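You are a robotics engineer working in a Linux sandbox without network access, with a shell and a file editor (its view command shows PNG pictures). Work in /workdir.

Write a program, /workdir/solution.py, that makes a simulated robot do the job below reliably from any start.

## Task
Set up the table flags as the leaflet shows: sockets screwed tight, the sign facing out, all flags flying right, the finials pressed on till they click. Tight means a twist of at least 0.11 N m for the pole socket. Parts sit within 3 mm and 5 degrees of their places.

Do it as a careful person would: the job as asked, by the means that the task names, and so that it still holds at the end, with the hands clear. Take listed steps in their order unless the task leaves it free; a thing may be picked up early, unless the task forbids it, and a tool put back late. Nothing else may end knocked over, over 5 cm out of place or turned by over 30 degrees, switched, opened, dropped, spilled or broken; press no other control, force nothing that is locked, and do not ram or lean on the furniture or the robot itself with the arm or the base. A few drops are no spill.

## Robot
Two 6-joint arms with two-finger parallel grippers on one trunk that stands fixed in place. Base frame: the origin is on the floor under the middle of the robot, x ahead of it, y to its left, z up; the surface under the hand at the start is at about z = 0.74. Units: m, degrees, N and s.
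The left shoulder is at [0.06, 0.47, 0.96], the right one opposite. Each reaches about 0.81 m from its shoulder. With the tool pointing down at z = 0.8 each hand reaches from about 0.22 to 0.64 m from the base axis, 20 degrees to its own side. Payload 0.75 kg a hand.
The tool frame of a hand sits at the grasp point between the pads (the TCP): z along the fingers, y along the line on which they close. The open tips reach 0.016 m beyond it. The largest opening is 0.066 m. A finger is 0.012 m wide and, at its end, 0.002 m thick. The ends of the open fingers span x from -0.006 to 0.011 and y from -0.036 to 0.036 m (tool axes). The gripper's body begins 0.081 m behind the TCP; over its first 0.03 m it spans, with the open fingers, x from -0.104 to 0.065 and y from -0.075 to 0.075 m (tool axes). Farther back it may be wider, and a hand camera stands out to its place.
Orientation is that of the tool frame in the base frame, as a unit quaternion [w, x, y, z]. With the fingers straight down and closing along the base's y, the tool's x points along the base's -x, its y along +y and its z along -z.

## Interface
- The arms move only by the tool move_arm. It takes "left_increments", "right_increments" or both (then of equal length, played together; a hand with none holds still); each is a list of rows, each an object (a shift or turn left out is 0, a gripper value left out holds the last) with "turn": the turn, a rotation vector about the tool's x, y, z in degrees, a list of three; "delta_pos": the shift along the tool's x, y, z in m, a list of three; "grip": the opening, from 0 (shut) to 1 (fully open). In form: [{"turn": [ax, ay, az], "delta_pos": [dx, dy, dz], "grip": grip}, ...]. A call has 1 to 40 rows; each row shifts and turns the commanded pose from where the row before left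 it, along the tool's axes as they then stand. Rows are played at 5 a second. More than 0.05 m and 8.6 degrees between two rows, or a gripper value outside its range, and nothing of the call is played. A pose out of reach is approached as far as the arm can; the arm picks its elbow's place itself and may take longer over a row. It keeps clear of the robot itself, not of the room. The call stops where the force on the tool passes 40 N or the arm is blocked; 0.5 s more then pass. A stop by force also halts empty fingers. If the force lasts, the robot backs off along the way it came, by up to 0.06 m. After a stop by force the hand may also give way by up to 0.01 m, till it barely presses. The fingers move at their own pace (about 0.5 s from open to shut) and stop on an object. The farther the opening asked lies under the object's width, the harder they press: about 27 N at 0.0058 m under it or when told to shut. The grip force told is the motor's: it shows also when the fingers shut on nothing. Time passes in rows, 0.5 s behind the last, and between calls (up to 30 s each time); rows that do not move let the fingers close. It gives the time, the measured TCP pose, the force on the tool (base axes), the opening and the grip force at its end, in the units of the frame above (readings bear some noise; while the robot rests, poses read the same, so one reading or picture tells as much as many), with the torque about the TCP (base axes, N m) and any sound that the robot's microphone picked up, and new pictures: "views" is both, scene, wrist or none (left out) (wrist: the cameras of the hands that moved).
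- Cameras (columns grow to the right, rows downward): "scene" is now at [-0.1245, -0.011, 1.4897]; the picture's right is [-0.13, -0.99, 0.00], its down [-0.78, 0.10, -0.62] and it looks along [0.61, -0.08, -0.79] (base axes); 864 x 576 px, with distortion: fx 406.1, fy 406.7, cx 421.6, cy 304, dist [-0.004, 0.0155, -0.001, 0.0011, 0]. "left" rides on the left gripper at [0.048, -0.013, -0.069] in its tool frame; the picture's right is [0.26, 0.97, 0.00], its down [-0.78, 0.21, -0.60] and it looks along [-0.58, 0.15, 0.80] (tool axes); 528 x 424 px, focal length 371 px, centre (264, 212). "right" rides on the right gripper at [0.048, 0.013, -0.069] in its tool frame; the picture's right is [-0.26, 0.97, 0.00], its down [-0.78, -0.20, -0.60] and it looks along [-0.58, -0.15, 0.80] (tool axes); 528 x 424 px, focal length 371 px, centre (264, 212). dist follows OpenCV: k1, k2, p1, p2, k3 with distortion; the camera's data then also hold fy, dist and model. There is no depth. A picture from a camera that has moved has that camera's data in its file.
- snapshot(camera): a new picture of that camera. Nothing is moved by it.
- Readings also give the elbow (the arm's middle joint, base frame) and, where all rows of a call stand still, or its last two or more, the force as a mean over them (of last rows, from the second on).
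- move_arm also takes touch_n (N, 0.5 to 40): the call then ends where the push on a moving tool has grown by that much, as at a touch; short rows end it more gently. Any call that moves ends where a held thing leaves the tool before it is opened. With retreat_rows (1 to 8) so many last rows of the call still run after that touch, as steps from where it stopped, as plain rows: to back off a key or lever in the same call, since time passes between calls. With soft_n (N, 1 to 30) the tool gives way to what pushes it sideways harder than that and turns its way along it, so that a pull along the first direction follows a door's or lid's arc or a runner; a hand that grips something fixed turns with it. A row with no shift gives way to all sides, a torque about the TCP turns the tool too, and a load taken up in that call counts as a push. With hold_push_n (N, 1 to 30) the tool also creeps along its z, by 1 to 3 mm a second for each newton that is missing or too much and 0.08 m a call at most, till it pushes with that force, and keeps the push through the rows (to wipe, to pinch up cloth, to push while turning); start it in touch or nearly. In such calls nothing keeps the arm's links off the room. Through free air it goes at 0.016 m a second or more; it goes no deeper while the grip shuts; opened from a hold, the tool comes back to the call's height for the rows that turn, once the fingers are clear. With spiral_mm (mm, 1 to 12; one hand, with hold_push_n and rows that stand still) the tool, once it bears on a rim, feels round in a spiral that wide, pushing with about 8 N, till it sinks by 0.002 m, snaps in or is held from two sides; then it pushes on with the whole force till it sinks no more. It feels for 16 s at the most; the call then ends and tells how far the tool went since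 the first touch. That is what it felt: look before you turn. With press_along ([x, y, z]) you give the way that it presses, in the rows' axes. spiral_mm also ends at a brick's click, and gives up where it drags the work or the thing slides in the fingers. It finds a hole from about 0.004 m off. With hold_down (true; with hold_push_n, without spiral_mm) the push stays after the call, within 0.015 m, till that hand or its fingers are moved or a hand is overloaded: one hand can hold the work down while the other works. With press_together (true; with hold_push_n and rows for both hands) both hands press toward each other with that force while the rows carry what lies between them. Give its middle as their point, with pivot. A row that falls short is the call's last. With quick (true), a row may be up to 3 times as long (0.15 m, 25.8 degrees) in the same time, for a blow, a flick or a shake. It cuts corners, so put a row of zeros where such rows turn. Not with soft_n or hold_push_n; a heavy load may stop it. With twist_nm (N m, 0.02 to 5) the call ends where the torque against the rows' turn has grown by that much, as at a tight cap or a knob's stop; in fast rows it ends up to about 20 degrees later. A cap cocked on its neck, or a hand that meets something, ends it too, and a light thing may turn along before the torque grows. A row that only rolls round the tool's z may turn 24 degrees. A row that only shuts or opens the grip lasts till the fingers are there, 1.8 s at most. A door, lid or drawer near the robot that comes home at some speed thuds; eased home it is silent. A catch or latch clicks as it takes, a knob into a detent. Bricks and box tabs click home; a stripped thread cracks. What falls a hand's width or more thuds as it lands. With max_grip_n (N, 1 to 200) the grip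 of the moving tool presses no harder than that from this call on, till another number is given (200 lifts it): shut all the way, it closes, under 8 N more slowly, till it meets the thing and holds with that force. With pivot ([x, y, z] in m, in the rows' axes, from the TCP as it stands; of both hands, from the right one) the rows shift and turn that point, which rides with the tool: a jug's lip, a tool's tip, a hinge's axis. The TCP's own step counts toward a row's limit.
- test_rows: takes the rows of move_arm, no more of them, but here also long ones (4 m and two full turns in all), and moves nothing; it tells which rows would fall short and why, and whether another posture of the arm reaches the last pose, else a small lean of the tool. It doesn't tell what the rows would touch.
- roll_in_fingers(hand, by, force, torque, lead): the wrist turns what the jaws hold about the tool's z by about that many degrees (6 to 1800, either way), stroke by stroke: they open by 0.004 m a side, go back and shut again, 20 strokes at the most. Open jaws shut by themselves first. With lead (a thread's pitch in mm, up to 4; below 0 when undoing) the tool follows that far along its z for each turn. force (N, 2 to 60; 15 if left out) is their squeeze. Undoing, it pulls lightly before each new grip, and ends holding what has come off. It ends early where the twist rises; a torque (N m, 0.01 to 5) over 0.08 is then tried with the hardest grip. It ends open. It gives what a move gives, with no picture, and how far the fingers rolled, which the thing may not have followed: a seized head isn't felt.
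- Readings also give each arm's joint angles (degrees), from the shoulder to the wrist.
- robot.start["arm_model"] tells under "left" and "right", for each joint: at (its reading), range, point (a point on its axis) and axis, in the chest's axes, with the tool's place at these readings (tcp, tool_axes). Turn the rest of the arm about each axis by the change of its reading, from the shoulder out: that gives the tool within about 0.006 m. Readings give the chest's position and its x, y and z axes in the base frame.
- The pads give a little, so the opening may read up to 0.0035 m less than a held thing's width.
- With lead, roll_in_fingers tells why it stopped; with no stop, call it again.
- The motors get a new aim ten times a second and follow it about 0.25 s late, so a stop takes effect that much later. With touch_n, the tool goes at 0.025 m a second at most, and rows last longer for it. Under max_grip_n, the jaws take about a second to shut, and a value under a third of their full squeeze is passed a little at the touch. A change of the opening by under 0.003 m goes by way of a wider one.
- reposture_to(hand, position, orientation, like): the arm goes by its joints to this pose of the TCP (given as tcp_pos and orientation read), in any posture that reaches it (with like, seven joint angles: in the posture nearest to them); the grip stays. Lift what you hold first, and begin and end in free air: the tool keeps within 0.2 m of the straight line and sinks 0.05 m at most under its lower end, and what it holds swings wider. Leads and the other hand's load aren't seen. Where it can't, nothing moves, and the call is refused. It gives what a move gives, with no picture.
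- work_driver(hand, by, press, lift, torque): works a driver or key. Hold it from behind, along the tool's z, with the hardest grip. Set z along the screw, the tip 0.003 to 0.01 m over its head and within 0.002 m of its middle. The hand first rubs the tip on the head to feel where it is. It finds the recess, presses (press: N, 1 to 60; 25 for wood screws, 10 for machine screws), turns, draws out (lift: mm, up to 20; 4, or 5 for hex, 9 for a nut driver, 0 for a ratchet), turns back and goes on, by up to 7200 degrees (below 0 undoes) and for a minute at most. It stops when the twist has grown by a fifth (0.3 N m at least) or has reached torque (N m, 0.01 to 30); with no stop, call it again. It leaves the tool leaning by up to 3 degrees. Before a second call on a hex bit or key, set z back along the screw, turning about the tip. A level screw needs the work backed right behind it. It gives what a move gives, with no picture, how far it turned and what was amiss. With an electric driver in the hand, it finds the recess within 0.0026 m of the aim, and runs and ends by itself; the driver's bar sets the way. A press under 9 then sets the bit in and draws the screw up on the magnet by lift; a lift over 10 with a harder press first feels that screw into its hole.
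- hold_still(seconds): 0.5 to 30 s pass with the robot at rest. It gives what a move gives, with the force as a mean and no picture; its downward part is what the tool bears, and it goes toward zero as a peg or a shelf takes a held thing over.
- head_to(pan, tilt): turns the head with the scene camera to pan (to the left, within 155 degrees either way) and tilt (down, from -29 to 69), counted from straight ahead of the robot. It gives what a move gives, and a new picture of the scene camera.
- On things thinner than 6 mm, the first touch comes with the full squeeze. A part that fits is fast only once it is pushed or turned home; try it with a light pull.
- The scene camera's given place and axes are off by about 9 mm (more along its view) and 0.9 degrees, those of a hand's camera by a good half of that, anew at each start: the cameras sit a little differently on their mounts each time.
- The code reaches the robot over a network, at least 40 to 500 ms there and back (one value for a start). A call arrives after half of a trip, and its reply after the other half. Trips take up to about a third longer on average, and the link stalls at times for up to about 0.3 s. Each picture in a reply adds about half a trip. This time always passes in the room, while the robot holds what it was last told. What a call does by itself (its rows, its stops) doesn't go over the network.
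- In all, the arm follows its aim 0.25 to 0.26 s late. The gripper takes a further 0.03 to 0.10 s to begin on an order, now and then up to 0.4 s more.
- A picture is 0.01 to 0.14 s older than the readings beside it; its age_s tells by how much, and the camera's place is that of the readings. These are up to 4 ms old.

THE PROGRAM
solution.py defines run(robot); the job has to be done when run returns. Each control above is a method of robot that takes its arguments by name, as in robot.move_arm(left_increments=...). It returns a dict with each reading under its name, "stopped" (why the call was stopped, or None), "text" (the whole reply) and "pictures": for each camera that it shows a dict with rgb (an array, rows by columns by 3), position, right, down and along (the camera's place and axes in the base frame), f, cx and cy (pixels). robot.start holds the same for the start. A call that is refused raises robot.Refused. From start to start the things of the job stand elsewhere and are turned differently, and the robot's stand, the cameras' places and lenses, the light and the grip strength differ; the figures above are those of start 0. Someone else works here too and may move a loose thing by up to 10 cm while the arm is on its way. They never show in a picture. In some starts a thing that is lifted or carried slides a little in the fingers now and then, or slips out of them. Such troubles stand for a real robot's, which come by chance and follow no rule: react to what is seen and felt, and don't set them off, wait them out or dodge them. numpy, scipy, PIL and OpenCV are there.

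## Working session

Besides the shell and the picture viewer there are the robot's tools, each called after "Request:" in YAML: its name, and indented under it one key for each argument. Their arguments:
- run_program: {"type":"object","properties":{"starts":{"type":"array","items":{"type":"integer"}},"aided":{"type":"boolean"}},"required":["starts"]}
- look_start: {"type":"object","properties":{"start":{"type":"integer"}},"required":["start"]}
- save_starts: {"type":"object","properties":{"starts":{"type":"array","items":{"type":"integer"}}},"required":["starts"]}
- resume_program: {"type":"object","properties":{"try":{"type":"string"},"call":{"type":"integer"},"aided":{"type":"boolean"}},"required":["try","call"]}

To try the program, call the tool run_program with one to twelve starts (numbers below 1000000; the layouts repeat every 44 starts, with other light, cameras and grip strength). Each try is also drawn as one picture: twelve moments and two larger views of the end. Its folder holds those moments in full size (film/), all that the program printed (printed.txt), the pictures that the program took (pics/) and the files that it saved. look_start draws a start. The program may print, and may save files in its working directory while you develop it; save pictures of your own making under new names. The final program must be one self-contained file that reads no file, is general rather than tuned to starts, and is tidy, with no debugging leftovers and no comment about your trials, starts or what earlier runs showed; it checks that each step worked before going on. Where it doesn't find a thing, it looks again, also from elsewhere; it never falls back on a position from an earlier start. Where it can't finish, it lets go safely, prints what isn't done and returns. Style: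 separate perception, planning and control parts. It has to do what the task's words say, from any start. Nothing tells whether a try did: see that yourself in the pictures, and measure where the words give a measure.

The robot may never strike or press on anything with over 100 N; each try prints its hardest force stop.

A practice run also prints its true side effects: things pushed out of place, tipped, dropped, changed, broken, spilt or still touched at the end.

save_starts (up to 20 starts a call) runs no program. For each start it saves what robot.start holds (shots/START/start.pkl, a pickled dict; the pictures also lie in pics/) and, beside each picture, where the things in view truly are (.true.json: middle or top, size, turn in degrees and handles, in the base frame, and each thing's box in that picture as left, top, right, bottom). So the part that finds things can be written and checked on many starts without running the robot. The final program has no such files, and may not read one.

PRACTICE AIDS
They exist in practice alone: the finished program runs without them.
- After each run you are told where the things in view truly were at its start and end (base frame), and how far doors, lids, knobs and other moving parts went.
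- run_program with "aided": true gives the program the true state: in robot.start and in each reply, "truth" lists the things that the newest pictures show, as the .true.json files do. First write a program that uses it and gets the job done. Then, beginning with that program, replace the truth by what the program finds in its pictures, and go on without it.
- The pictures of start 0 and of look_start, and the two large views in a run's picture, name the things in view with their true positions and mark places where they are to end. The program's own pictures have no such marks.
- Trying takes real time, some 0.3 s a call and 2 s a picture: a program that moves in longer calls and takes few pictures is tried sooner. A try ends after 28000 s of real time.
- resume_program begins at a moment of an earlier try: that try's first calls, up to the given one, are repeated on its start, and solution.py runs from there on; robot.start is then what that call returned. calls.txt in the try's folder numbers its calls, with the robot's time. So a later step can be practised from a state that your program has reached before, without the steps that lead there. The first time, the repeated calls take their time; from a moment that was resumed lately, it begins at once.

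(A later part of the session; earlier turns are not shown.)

```bash
cd /workdir; ls; wc -l dev/*.py solution.py; cat build.sh; cat summ.sh
```

```text
__pycache__
base.py
build.sh
dev
eng.py
fing.py
fing2.py
fing3.py
full.py
geo1.py
geo2.py
geo3.py
kin.py
last.sh
lib.py
mont.py
off.py
pics
rec.py
runs
shots
solution.py
start0
sub.py
summ.sh
t.out
t.py
t2.py
tools_list.py
v
    63 dev/devtools.py
   105 dev/p0_geometry.py
   137 dev/p1_kit.py
   287 dev/p2_perception.py
   136 dev/p2z_survey.py
   239 dev/p3_planning.py
   222 dev/p3z_grasps.py
   279 dev/p4_control.py
   431 dev/p5_skills.py
   226 dev/p6_job.py
    69 dev/x1.py
    15 dev/x10.py
    26 dev/x2.py
    17 dev/x3.py
    51 dev/x4.py
    25 dev/x5.py
    16 dev/x6.py
    22 dev/x7.py
    16 dev/x8.py
    29 dev/x9.py
     4 dev/xall.py
    85 dev/xbase.py
  2214 solution.py
  4714 total
#!/bin/bash
# build.sh [devtail...]: joins the parts into solution.py; lines ending in #dev are dropped from the clean build
cd /workdir; cat $(LC_ALL=C ls dev/p[0-8]*.py) > full.py; grep -v '#dev$' full.py > lib.py
if [ -n "$1" ]; then cat full.py dev/devtools.py "$@" > solution.py; else cp lib.py solution.py; fi
python3 -c "import ast;ast.parse(open('solution.py').read());ast.parse(open('lib.py').read())"
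#!/bin/bash
# summ.sh NNN: short summary of each start of a run
for d in /workdir/runs/$1_*; do echo "== $(basename $d) $(grep ^END $d/dev.txt) | probes $(grep -c '^    probe' $d/dev.txt) | tries $(awk '/^STEP/{if(n>1)printf "%s:%d ",s,n; n=0; s=$4 $5} /^    depth/{n++} END{if(n>1)printf "%s:%d",s,n}' $d/dev.txt) | yaw $(grep '  flag yaw' $d/dev.txt | awk '{printf "%s ",$3}')"; grep -E "heard" $d/dev.txt | grep -v snap | cut -c1-100 | head -3; done
```

```bash
cd /workdir; cat dev/p0*.py dev/p1*.py
```

```text
"""Sets up the table flags: sockets, sign, poles, flags and finials, in the leaflet's order.

Parts of the file: geometry, the kit's shapes, perception, planning, control, the job.
Poses are 4 x 4 matrices in the board's frame: its origin is on the floor under the middle
of the board, x runs away from the robot, y to the left and z up. Lengths are in metres.
"""
import re
from contextlib import suppress
from copy import copy
from dataclasses import dataclass, replace
from functools import cached_property, partial
from itertools import groupby, product, takewhile

import cv2
import numpy as np
from scipy.linalg import block_diag
from scipy.spatial import ConvexHull
from scipy.spatial.distance import cdist
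from scipy.spatial.transform import Rotation

# ======================================================================================
# Geometry
# ======================================================================================

MM = 0.001
DEG = np.pi / 180
UP = np.array([0.0, 0.0, 1.0])


def unit(v):
    return np.asarray(v, float) / (np.linalg.norm(v) + 1e-12)


def pose(position=(0, 0, 0), rotation=None):
    result = np.eye(4)
    result[:3, 3] = position
    if rotation is not None:
        result[:3, :3] = rotation
    return result


def turn(vector):
    return cv2.Rodrigues(np.array(vector, float))[0]


def turn_y(angle):
    c, s = np.cos(angle), np.sin(angle)
    return np.array([[c, 0, s], [0, 1, 0], [-s, 0, c]])


def turn_z(angle):
    c, s = np.cos(angle), np.sin(angle)
    return np.array([[c, -s, 0], [s, c, 0], [0, 0, 1]])


def turn_between(a, b):
    """The shortest rotation that takes direction a to direction b."""
    axis = np.cross(a, b)
    return turn(unit(axis) * np.arctan2(np.linalg.norm(axis), np.dot(a, b)))


def angle_between(a, b):
    return np.arccos(np.clip(unit(a) @ unit(b), -1, 1))


def yaw_of(t):
    return np.arctan2(-t[0, 1], t[1, 1])


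def inverse(t):
    return pose(-t[:3, :3].T @ t[:3, 3], t[:3, :3].T)


def carry(t, points):
    return np.asarray(points) @ t[:3, :3].T + t[:3, 3]


def shifted(t, offset):
    return pose(t[:3, 3] + offset, t[:3, :3])


def from_twist(twist):
    return pose(twist[:3], turn(twist[3:]))


def to_twist(t):
    return np.r_[t[:3, 3], Rotation.from_matrix(t[:3, :3]).as_rotvec()]


def adjoint(t):
    """Maps a small twist given in the frame t to the frame that t is given in."""
    result = np.zeros((6, 6))
    result[:3, :3] = result[3:, 3:] = t[:3, :3]
    result[:3, 3:] = np.cross(t[:3, 3], t[:3, :3], axis=0)
    return result


def spread(shift, angle):
    """Covariance of a twist from its standard deviations in mm and degrees."""
    return np.diag(np.r_[np.ones(3) * shift * MM, np.ones(3) * angle * DEG] ** 2)


def seen_from(t, covariance):
    """The covariance of a twist in the frame t, for the frame that t is given in."""
    return adjoint(t) @ covariance @ adjoint(t).T


# ======================================================================================
# The shapes of the kit and of the hand
# ======================================================================================

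class Solid:
    """A convex piece, and how it stands out against what is round it in a picture."""

    def __init__(self, points, tone='any', origin=None):
        self.points, self.tone, self.origin = np.asarray(points, float), tone, origin

    @cached_property
    def planes(self):
        if self.origin:
            return self.origin[0].planes @ inverse(self.origin[1])
        return np.unique(ConvexHull(self.points, qhull_options='QJ').equations.round(4), axis=0)

    def at(self, where):
        return Solid(carry(where, self.points), self.tone, (self, where))


def block(xs, ys, zs, tone='any', bevel=0.0):
    """A box between the given bounds, all in mm."""
    corners = np.array(list(product(xs, ys, zs)), float)
    if bevel:
        inward = np.sign(corners.mean(0) - corners) * bevel
        corners = np.concatenate([corners + inward * (1 - axis) for axis in np.eye(3)])
    return Solid(corners * MM, tone)


def lathe(profile, tone='any', x=0.0, y=0.0):
    """An upright round piece from its (radius, height) pairs, all in mm."""
    around = np.arange(32) * np.pi / 16
    rings = [np.c_[x + r * np.cos(around), y + r * np.sin(around), np.full(32, z)] for r, z in profile]
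    return Solid(np.concatenate(rings) * MM, tone)


TABLE_Z, BOARD_Z, PLINTH_Z = 0.740, 0.749, 0.771
BOARD_HALF = np.array([0.16, 0.41])
STUDS = [np.array([0.074, y, PLINTH_Z]) for y in (-0.125, 0.0, 0.125)]
SLOT = np.array([0.030, 0.0, PLINTH_Z])
CUPS = [np.array([0.100, y, BOARD_Z]) for y in (0.230, 0.292, 0.354)]

BOARD = [block((-160, 160), (-410, 410), (749, 749), 'board')]
PLINTH = [block((17.5, 102.5), (-160, 160), (749, 771), 'dark', bevel=2)]
SLOT_RIM = [block((24.8, 35.2), (-64, 64), (771, 778), 'brass')]
STUD = [lathe([(2.9, 0), (2.9, 9), (1.9, 10)], 'bright')]
WOODWORK = ([lathe([(9.4, 749), (9.4, 779)], 'wood', 100, y) for y in (230, 292, 354)]
            + [lathe([(3.4, 749), (3.4, 753.4)], 'wood', -85.5, y) for y in (230, 292, 354)])

SHAPES = {
    'socket': [lathe([(13.4, 0), (13.9, 0.5), (13.9, 10.1), (11.7, 11.8)], 'brass'),
               lathe([(9.2, 5), (9.2, 41.3), (8.5, 42)], 'brass')],
    'finial': [lathe([(7.1, 0), (7.1, 11.4), (5, 14)], 'brass'),
               lathe([(8.3 * np.cos(a), 20.4 + 8.3 * np.sin(a)) for a in np.linspace(-1.5, 1.5, 15)], 'brass')],
    'pole': [lathe([(5, 80.5), (6.9, 83.5), (6.9, 97.2)], 'brass'),
             lathe([(3.5, 0), (4, 0.5), (4, 179.5), (3.5, 180)])],
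    'flag': [lathe([(7, 0), (7, 70)]), block((-1, 1), (-112, -5), (0, 70))],
    'sign': [block((-2, 2), (-60, 60), (0, 34))],
}
SIGN_FACE = [block((-2, -1.9), (-59.7, 59.7), (0.5, 33.3), 'red')]
ROUND = ('socket', 'finial', 'pole')
SET_DOWN = ('socket', 'finial')
COLLAR = 0.0972
SHAPES['mast'] = SHAPES['flag'] + [solid.at(pose(-COLLAR * UP)) for solid in SHAPES['pole']]
HEIGHT = {'socket': 0.042, 'finial': 0.0287, 'pole': 0.180, 'flag': 0.070, 'sign': 0.034, 'mast': 0.180 - COLLAR,
          'stud': 0.010, 'slot': 0.007}

FULL_OPENING = 0.066
FINGER = np.array([[9.4, 0, 14.9], [-0.6, 0, 14.9], [9.4, 1.77, 14.9], [-0.6, 1.77, 14.9], [22.8, 4.87, -35],
                   [-18.4, 4.87, -35], [19.3, 23.7, -35], [-8, 18, -35]]) * MM
KNUCKLE = block((-24, 28), (5, 30), (-62, -33)).points


def fingers(opening, piece=FINGER):
    """Both fingers in the tool's frame."""
    return [Solid((piece + [0, opening / 2, 0]) * [1, side, 1], 'dark') for side in (1, -1)]


def beads(*rows):
    """Spheres that stand in for a shape in clearance checks; a row is (xs, ys, zs, radius) in mm."""
    return np.array([[*centre, row[3]] for row in rows for centre in product(*row[:3])], float) * MM


def carry_beads(where, spheres):
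    return np.c_[carry(where, spheres[:, :3]), spheres[:, 3]]


BEADS = {
    'socket': beads(([-6, 6], [-6, 6], [6], 6.5), ([0], [0], [14, 21, 28, 34], 10)),
    'finial': beads(([0], [0], [6, 13, 20.4], 8.5)),
    'pole': beads(([0], [0], range(4, 180, 7), 4.5), ([0], [0], [85, 91], 7.5)),
    'flag': beads(([0], [0], range(7, 64, 8), 7.5), ([0], range(-109, -10, 12), range(3, 70, 16), 3)),
    'sign': beads(([0], range(-57, 58, 9), [3, 17, 31], 3)),
}
FINGER_BEADS = beads(([2, 7], [1], [12], 3), ([-2, 4, 10], [3.5], [2], 4), ([-6, 3, 12], [7], [-12], 6),
                     ([-9, 2, 13], [12], [-28], 9), ([-10, 14], [17], [-48], 14))
BODY_BEADS = beads(([0], range(-60, 61, 20), [-78], 21), ([-3], [0], [-110, -140, -170, -200], 32),
                   ([-50], [0], [-120], 20), ([-83], [0], [-118], 29), ([55], [-13, 13], [-77], 14),
                   ([35], [0], [-85], 12))
# Table, board, plinth, slot, sign holder, the leaflet (two steps), the things beside the board, the wall shelf.
FURNITURE = np.array([[(-200, -1200, 0), (800, 1200, 740)], [(-160, -410, 0), (160, 410, 749)],
                      [(17.5, -160, 0), (102.5, 160, 771)], [(25, -64, 0), (35, 64, 778)],
                      [(-93, -122, 0), (-77, -38, 758)], [(170, -330, 0), (800, 330, 870)],
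                      [(200, -330, 0), (800, 330, 1010)], [(150, -1200, 0), (800, -450, 1100)],
                      [(230, -1200, 1250), (800, 1200, 2000)]]) * MM
FIXED_BEADS = beads(([100], [230, 292, 354], [757, 770], 11), ([74], [-125, 0, 125], [777], 4),
                    ([-85.5], [230, 292, 354], [750], 4))


@dataclass(eq=False)
class Part:
    """A part of the kit. Its pose has the origin at its foot and z along its axis."""
    kind: str
    pose: np.ndarray
    colour: str = 'brass'
    fitted: bool = False

    @property
    def foot(self):
        return self.pose[:3, 3]

    @property
    def axis(self):
        return self.pose[:3, 2]

    @property
    def top(self):
        return self.foot + HEIGHT[self.kind] * self.axis

    @property
    def upright(self):
        return self.axis[2] > 0.9

    def solids(self):
        return [solid.at(self.pose) for solid in SHAPES[self.kind]]
```

Request:
run_program:
  starts: [6,8,11,16,14,29,5,43]
  aided: true

```text
start 6: the program ran to its end; ended at 1900 s after 1267 calls; force stops 0; side effects: none; picture: runs/028_start6/film.png
truly, at the start (base frame, m): flag pole middle [0.588, 0.18, 0.839], turned -90.0 degrees; teal flag middle [0.438, -0.367, 0.784], turned -90.0 degrees; flag pole middle [0.588, 0.242, 0.839], turned -90.0 degrees; orange flag middle [0.588, -0.368, 0.784], turned -90.0 degrees; flag pole middle [0.588, 0.304, 0.839], turned -90.0 degrees; purple flag middle [0.513, -0.368, 0.784], turned -90.0 degrees; welcome sign middle [0.403, -0.13, 0.766], turned -90.0 degrees; pole socket middle [0.461, 0.188, 0.77], turned 39.0 degrees; ball finial middle [0.33, 0.169, 0.763], turned 132.0 degrees; pole socket middle [0.503, 0.263, 0.77], turned 42.0 degrees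; ball finial middle [0.443, 0.232, 0.763], turned -23.0 degrees; pole socket middle [0.519, 0.317, 0.77], turned -113.0 degrees; ball finial middle [0.434, 0.29, 0.763], turned 32.0 degrees; flag board middle [0.488, -0.05, 0.759], turned -90.0 degrees; flag plinth middle [0.548, -0.05, 0.765], turned -90.0 degrees
truly, at the end (base frame, m): flag pole middle [0.561, -0.18, 0.876], turned 81.0 degrees; teal flag middle [0.566, 0.016, 0.916], turned -91.0 degrees; flag pole middle [0.563, -0.055, 0.876], turned -176.0 degrees; orange flag middle [0.563, -0.108, 0.916], turned -89.0 degrees; flag pole middle [0.566, 0.07, 0.876], turned -161.0 degrees; purple flag middle [0.56, -0.233, 0.916], turned -91.0 degrees; welcome sign middle [0.52, -0.053, 0.788], turned -91.0 degrees; pole socket middle [0.561, -0.178, 0.792], turned -29.0 degrees; ball finial middle [0.561, -0.182, 0.973], turned 113.0 degrees; pole socket middle [0.564, -0.053, 0.792], turned -76.0 degrees; ball finial middle [0.562, -0.057, 0.973], turned -34.0 degrees; pole socket middle [0.566, 0.072, 0.792], turned -103.0 degrees; ball finial middle [0.567, 0.067, 0.973], turned -48.0 degrees
putting the left socket on: the socket does not go onto the stud

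start 8: the program ran to its end; ended at 1863 s after 1073 calls; force stops 0; side effects: none; picture: runs/028_start8/film.png
truly, at the start (base frame, m): flag pole middle [0.638, 0.18, 0.839], turned -90.0 degrees; teal flag middle [0.488, -0.367, 0.784], turned -90.0 degrees; flag pole middle [0.638, 0.242, 0.839], turned -90.0 degrees; orange flag middle [0.638, -0.368, 0.784], turned -90.0 degrees; flag pole middle [0.638, 0.304, 0.839], turned -90.0 degrees; purple flag middle [0.563, -0.368, 0.784], turned -90.0 degrees; welcome sign middle [0.453, -0.13, 0.766], turned -90.0 degrees; pole socket middle [0.572, 0.159, 0.77], turned 84.0 degrees; ball finial middle [0.404, 0.183, 0.763], turned 113.0 degrees; pole socket middle [0.512, 0.234, 0.77], turned -36.0 degrees; ball finial middle [0.414, 0.267, 0.763], turned -156.0 degrees; pole socket middle [0.563, 0.285, 0.77], turned -105.0 degrees; ball finial middle [0.485, 0.373, 0.751], turned 17.0 degrees; flag board middle [0.538, -0.05, 0.759], turned -90.0 degrees; flag plinth middle [0.598, -0.05, 0.765], turned -90.0 degrees
truly, at the end (base frame, m): flag pole middle [0.61, -0.178, 0.876], turned 176.0 degrees; teal flag middle [0.607, 0.019, 0.916], turned -90.0 degrees; flag pole middle [0.61, -0.053, 0.876], turned 168.0 degrees; orange flag middle [0.611, -0.106, 0.916], turned -89.0 degrees; flag pole middle [0.608, 0.072, 0.876], turned -143.0 degrees; purple flag middle [0.609, -0.231, 0.916], turned -91.0 degrees; welcome sign middle [0.565, -0.052, 0.788], turned -90.0 degrees; pole socket middle [0.61, -0.176, 0.792], turned 33.0 degrees; ball finial middle [0.61, -0.18, 0.973], turned 55.0 degrees; pole socket middle [0.609, 0.074, 0.792], turned -78.0 degrees; ball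 finial middle [0.611, -0.056, 0.973], turned 94.0 degrees; pole socket middle [0.609, -0.051, 0.792], turned -74.0 degrees; ball finial middle [0.607, 0.07, 0.973], turned 175.0 degrees

start 11: the program ran to its end; ended at 1886 s after 1191 calls; force stops 0; side effects: none; picture: runs/028_start11/film.png
truly, at the start (base frame, m): flag pole middle [0.538, 0.08, 0.839], turned -90.0 degrees; teal flag middle [0.388, -0.467, 0.784], turned -90.0 degrees; flag pole middle [0.538, 0.142, 0.839], turned -90.0 degrees; orange flag middle [0.538, -0.467, 0.784], turned -90.0 degrees; flag pole middle [0.538, 0.204, 0.839], turned -90.0 degrees; purple flag middle [0.463, -0.467, 0.784], turned -90.0 degrees; welcome sign middle [0.353, -0.23, 0.766], turned -90.0 degrees; pole socket middle [0.491, 0.113, 0.77], turned -32.0 degrees; ball finial middle [0.422, 0.064, 0.763], turned -79.0 degrees; pole socket middle [0.497, 0.168, 0.77], turned -126.0 degrees; ball finial middle [0.412, 0.128, 0.763], turned 92.0 degrees; pole socket middle [0.537, 0.256, 0.77], turned 94.0 degrees; ball finial middle [0.518, 0.325, 0.754], turned -179.0 degrees; flag board middle [0.438, -0.15, 0.759], turned -90.0 degrees; flag plinth middle [0.498, -0.15, 0.765], turned -90.0 degrees
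truly, at the end (base frame, m): flag pole middle [0.511, -0.278, 0.876], turned -14.0 degrees; teal flag middle [0.509, -0.081, 0.916], turned -90.0 degrees; flag pole middle [0.51, -0.153, 0.876], turned 76.0 degrees; orange flag middle [0.51, -0.206, 0.916], turned -90.0 degrees; flag pole middle [0.51, -0.028, 0.876], turned -65.0 degrees; purple flag middle [0.511, -0.331, 0.916], turned -91.0 degrees; welcome sign middle [0.467, -0.151, 0.788], turned -90.0 degrees; pole socket middle [0.511, -0.276, 0.792], turned -163.0 degrees; ball finial middle [0.512, -0.281, 0.973], turned -115.0 degrees; pole socket middle [0.511, -0.151, 0.792], turned 131.0 degrees; ball finial middle [0.509, -0.155, 0.973], turned 56.0 degrees; pole socket middle [0.511, -0.026, 0.792], turned 114.0 degrees; ball finial middle [0.509, -0.031, 0.973], turned -133.0 degrees; flag board middle [0.438, -0.15, 0.759], turned -90.0 degrees
pressing the middle finial on: the finial does not go onto the mast
pressing the middle finial on: the finial does not go onto the mast

start 16: the program ran to its end; ended at 1744 s after 1006 calls; force stops 0; side effects: none; picture: runs/028_start16/film.png
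truly, at the start (base frame, m): flag pole middle [0.538, 0.08, 0.839], turned -90.0 degrees; teal flag middle [0.388, -0.467, 0.784], turned -90.0 degrees; flag pole middle [0.538, 0.142, 0.839], turned -90.0 degrees; orange flag middle [0.538, -0.468, 0.784], turned -90.0 degrees; flag pole middle [0.538, 0.204, 0.839], turned -90.0 degrees; purple flag middle [0.463, -0.467, 0.784], turned -90.0 degrees; welcome sign middle [0.353, -0.23, 0.766], turned -90.0 degrees; pole socket middle [0.436, 0.052, 0.77], turned -113.0 degrees; ball finial middle [0.295, 0.072, 0.763], turned -25.0 degrees; pole socket middle [0.471, 0.148, 0.77], turned 21.0 degrees; ball finial middle [0.297, 0.159, 0.763], turned 138.0 degrees; pole socket middle [0.455, 0.304, 0.752], turned -7.0 degrees; ball finial middle [0.369, 0.179, 0.763], turned 163.0 degrees; flag board middle [0.438, -0.15, 0.759], turned -90.0 degrees; flag plinth middle [0.498, -0.15, 0.765], turned -90.0 degrees
truly, at the end (base frame, m): flag pole middle [0.511, -0.277, 0.876], turned -168.0 degrees; teal flag middle [0.509, -0.08, 0.916], turned -92.0 degrees; flag pole middle [0.511, -0.153, 0.876], turned 92.0 degrees; orange flag middle [0.51, -0.206, 0.915], turned -91.0 degrees; flag pole middle [0.511, -0.027, 0.876], turned 0.0 degrees; purple flag middle [0.512, -0.331, 0.916], turned -90.0 degrees; welcome sign middle [0.467, -0.151, 0.788], turned -90.0 degrees; pole socket middle [0.511, -0.275, 0.792], turned -164.0 degrees; ball finial middle [0.511, -0.28, 0.973], turned -44.0 degrees; pole socket middle [0.511, -0.15, 0.792], turned 62.0 degrees; ball finial middle [0.511, -0.156, 0.973], turned 98.0 degrees; pole socket middle [0.511, -0.025, 0.792], turned -67.0 degrees; ball finial middle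 [0.511, -0.03, 0.973], turned -117.0 degrees

start 14: the program ran to its end; ended at 3757 s after 2641 calls; force stops 0; side effects: none; picture: runs/028_start14/film.png
truly, at the start (base frame, m): flag pole middle [0.588, 0.23, 0.839], turned -90.0 degrees; teal flag middle [0.438, -0.317, 0.784], turned -90.0 degrees; flag pole middle [0.588, 0.292, 0.839], turned -90.0 degrees; orange flag middle [0.588, -0.317, 0.784], turned -90.0 degrees; flag pole middle [0.588, 0.354, 0.839], turned -90.0 degrees; purple flag middle [0.513, -0.317, 0.784], turned -90.0 degrees; welcome sign middle [0.403, -0.08, 0.766], turned -90.0 degrees; pole socket middle [0.536, 0.233, 0.77], turned -148.0 degrees; ball finial middle [0.421, 0.27, 0.763], turned -90.0 degrees; pole socket middle [0.554, 0.301, 0.77], turned -178.0 degrees; ball finial middle [0.357, 0.306, 0.763], turned -103.0 degrees; pole socket middle [0.541, 0.391, 0.77], turned 48.0 degrees; ball finial middle [0.367, 0.369, 0.763], turned -75.0 degrees; flag board middle [0.488, 0.0, 0.759], turned -90.0 degrees; flag plinth middle [0.548, 0.0, 0.765], turned -90.0 degrees
truly, at the end (base frame, m): flag pole middle [0.561, -0.126, 0.876], turned -149.0 degrees; teal flag middle [0.558, 0.07, 0.916], turned -91.0 degrees; flag pole middle [0.559, -0.002, 0.876], turned -178.0 degrees; orange flag middle [0.559, -0.056, 0.915], turned -91.0 degrees; flag pole middle [0.558, 0.124, 0.876], turned -142.0 degrees; purple flag middle [0.56, -0.179, 0.916], turned -90.0 degrees; welcome sign middle [0.516, 0.001, 0.788], turned -89.0 degrees; pole socket middle [0.561, -0.124, 0.792], turned 132.0 degrees; ball finial middle [0.561, -0.128, 0.973], turned -170.0 degrees; pole socket middle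 [0.56, 0.001, 0.792], turned 122.0 degrees; ball finial middle [0.559, -0.005, 0.973], turned 157.0 degrees; pole socket middle [0.558, 0.126, 0.792], turned -2.0 degrees; ball finial middle [0.558, 0.121, 0.973], turned -144.0 degrees
putting the right socket on: the socket is not where it was
putting the sign in: the sign does not go onto the slot
putting the sign in: the sign does not go onto the slot

start 29: the program ran to its end; ended at 2057 s after 1069 calls; force stops 0; side effects: none; picture: runs/028_start29/film.png
truly, at the start (base frame, m): flag pole middle [0.588, 0.23, 0.839], turned -90.0 degrees; teal flag middle [0.438, -0.317, 0.784], turned -90.0 degrees; flag pole middle [0.588, 0.292, 0.839], turned -90.0 degrees; orange flag middle [0.588, -0.318, 0.784], turned -90.0 degrees; flag pole middle [0.588, 0.354, 0.839], turned -90.0 degrees; purple flag middle [0.513, -0.318, 0.784], turned -90.0 degrees; welcome sign middle [0.403, -0.08, 0.766], turned -90.0 degrees; pole socket middle [0.498, 0.231, 0.77], turned -143.0 degrees; ball finial middle [0.432, 0.193, 0.763], turned -46.0 degrees; pole socket middle [0.546, 0.303, 0.77], turned 79.0 degrees; ball finial middle [0.362, 0.288, 0.763], turned -2.0 degrees; pole socket middle [0.451, 0.405, 0.77], turned -25.0 degrees; ball finial middle [0.392, 0.424, 0.748], turned -176.0 degrees; flag board middle [0.488, 0.0, 0.759], turned -90.0 degrees; flag plinth middle [0.548, 0.0, 0.765], turned -90.0 degrees
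truly, at the end (base frame, m): flag pole middle [0.559, -0.125, 0.876], turned 114.0 degrees; teal flag middle [0.563, 0.071, 0.916], turned -88.0 degrees; flag pole middle [0.561, -0.001, 0.876], turned -171.0 degrees; orange flag middle [0.56, -0.054, 0.916], turned -91.0 degrees; flag pole middle [0.561, 0.125, 0.876], turned 42.0 degrees; purple flag middle [0.559, -0.179, 0.916], turned -90.0 degrees; welcome sign middle [0.517, 0.003, 0.788], turned -91.0 degrees; pole socket middle [0.56, 0.002, 0.792], turned 157.0 degrees; ball finial middle [0.559, -0.128, 0.973], turned -49.0 degrees; pole socket middle [0.56, -0.123, 0.792], turned -11.0 degrees; ball finial middle [0.561, -0.004, 0.973], turned 78.0 degrees; pole socket middle [0.561, 0.127, 0.792], turned -45.0 degrees; ball finial middle [0.562, 0.122, 0.973], turned 123.0 degrees
putting the middle socket on: the socket slipped out of the left hand

start 5: the program ran to its end; ended at 1634 s after 784 calls; force stops 1, the hardest at 56 N; side effects: none; picture: runs/028_start5/film.png
truly, at the start (base frame, m): flag pole middle [0.588, 0.08, 0.839], turned -90.0 degrees; teal flag middle [0.438, -0.467, 0.784], turned -90.0 degrees; flag pole middle [0.588, 0.142, 0.839], turned -90.0 degrees; orange flag middle [0.588, -0.467, 0.784], turned -90.0 degrees; flag pole middle [0.588, 0.204, 0.839], turned -90.0 degrees; purple flag middle [0.513, -0.467, 0.784], turned -90.0 degrees; welcome sign middle [0.403, -0.23, 0.766], turned -90.0 degrees; pole socket middle [0.462, 0.026, 0.77], turned 10.0 degrees; ball finial middle [0.338, 0.118, 0.763], turned 35.0 degrees; pole socket middle [0.483, 0.142, 0.77], turned -90.0 degrees; ball finial middle [0.333, 0.173, 0.763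], turned -149.0 degrees; pole socket middle [0.509, 0.238, 0.77], turned 175.0 degrees; ball finial middle [0.423, 0.205, 0.763], turned 104.0 degrees; flag board middle [0.488, -0.15, 0.759], turned -90.0 degrees; flag plinth middle [0.548, -0.15, 0.765], turned -90.0 degrees
truly, at the end (base frame, m): flag pole middle [0.56, -0.279, 0.876], turned 78.0 degrees; teal flag middle [0.438, -0.468, 0.784], turned -90.0 degrees; flag pole middle [0.56, -0.152, 0.876], turned 102.0 degrees; orange flag middle [0.368, 0.0, 0.784], turned -92.0 degrees; flag pole middle [0.561, -0.027, 0.876], turned -154.0 degrees; purple flag middle [0.56, -0.333, 0.916], turned -90.0 degrees; welcome sign middle [0.516, -0.152, 0.788], turned -90.0 degrees; pole socket middle [0.559, -0.277, 0.792], turned -41.0 degrees; ball finial middle [0.338, 0.118, 0.763], turned 34.0 degrees; pole socket middle [0.56, -0.152, 0.792], turned -126.0 degrees; ball finial middle [0.333, 0.173, 0.763], turned -149.0 degrees; pole socket middle [0.561, -0.027, 0.792], turned 81.0 degrees; ball finial middle [0.423, 0.205, 0.763], turned 104.0 degrees
putting the middle pole in: the pole is not where it was
putting the middle pole in: the pole is not where it was
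putting the middle pole in: the left hand was stopped on its way: stopped in row 2 (left hand): the force on the tool passed its limit at 56 N (the readings are from after the stop); the commanded pose is now the measured one
putting the middle flag on: the right hand cannot bring the flag to its place
putting the middle flag on: neither hand can bring the flag to its place
putting the middle flag on: neither hand can bring the flag to its place
putting the middle flag on: neither hand can bring the flag to its place
putting the middle flag on: neither hand can bring the flag to its place
FAILED putting the middle flag on

start 43: the program ran to its end; ended at 1788 s after 1025 calls; force stops 0; side effects: none; picture: runs/028_start43/film.png
truly, at the start (base frame, m): flag pole middle [0.588, 0.13, 0.839], turned -90.0 degrees; teal flag middle [0.438, -0.417, 0.784], turned -90.0 degrees; flag pole middle [0.588, 0.192, 0.839], turned -90.0 degrees; orange flag middle [0.588, -0.418, 0.784], turned -90.0 degrees; flag pole middle [0.588, 0.254, 0.839], turned -90.0 degrees; purple flag middle [0.513, -0.418, 0.784], turned -90.0 degrees; welcome sign middle [0.403, -0.18, 0.766], turned -90.0 degrees; pole socket middle [0.527, 0.15, 0.77], turned -91.0 degrees; ball finial middle [0.444, 0.17, 0.763], turned 127.0 degrees; pole socket middle [0.483, 0.192, 0.77], turned -90.0 degrees; ball finial middle [0.315, 0.22, 0.751], turned -39.0 degrees; pole socket middle [0.485, 0.291, 0.77], turned -149.0 degrees; ball finial middle [0.467, 0.399, 0.754], turned 68.0 degrees; flag board middle [0.488, -0.1, 0.759], turned -90.0 degrees; flag plinth middle [0.548, -0.1, 0.765], turned -90.0 degrees
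truly, at the end (base frame, m): flag pole middle [0.561, -0.227, 0.876], turned 68.0 degrees; teal flag middle [0.559, -0.03, 0.916], turned -90.0 degrees; flag pole middle [0.559, -0.102, 0.876], turned 169.0 degrees; orange flag middle [0.56, -0.156, 0.916], turned -89.0 degrees; flag pole middle [0.559, 0.023, 0.876], turned -141.0 degrees; purple flag middle [0.56, -0.281, 0.916], turned -91.0 degrees; welcome sign middle [0.516, -0.1, 0.788], turned -90.0 degrees; pole socket middle [0.56, -0.225, 0.792], turned 129.0 degrees; ball finial middle [0.562, -0.23, 0.973], turned 67.0 degrees; pole socket middle [0.56, -0.1, 0.792], turned -161.0 degrees; ball finial middle [0.315, 0.22, 0.751], turned -39.0 degrees; pole socket middle [0.559, 0.025, 0.792], turned 153.0 degrees; ball finial middle [0.467, 0.399, 0.754], turned 68.0 degrees
putting the right pole in: the pole does not go onto the socket
pressing the middle finial on: neither hand can bring the finial to its place
pressing the middle finial on: neither hand can bring the finial to its place
pressing the middle finial on: neither hand can bring the finial to its place
pressing the middle finial on: neither hand can bring the finial to its place
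pressing the middle finial on: neither hand can bring the finial to its place
FAILED pressing the middle finial on
```

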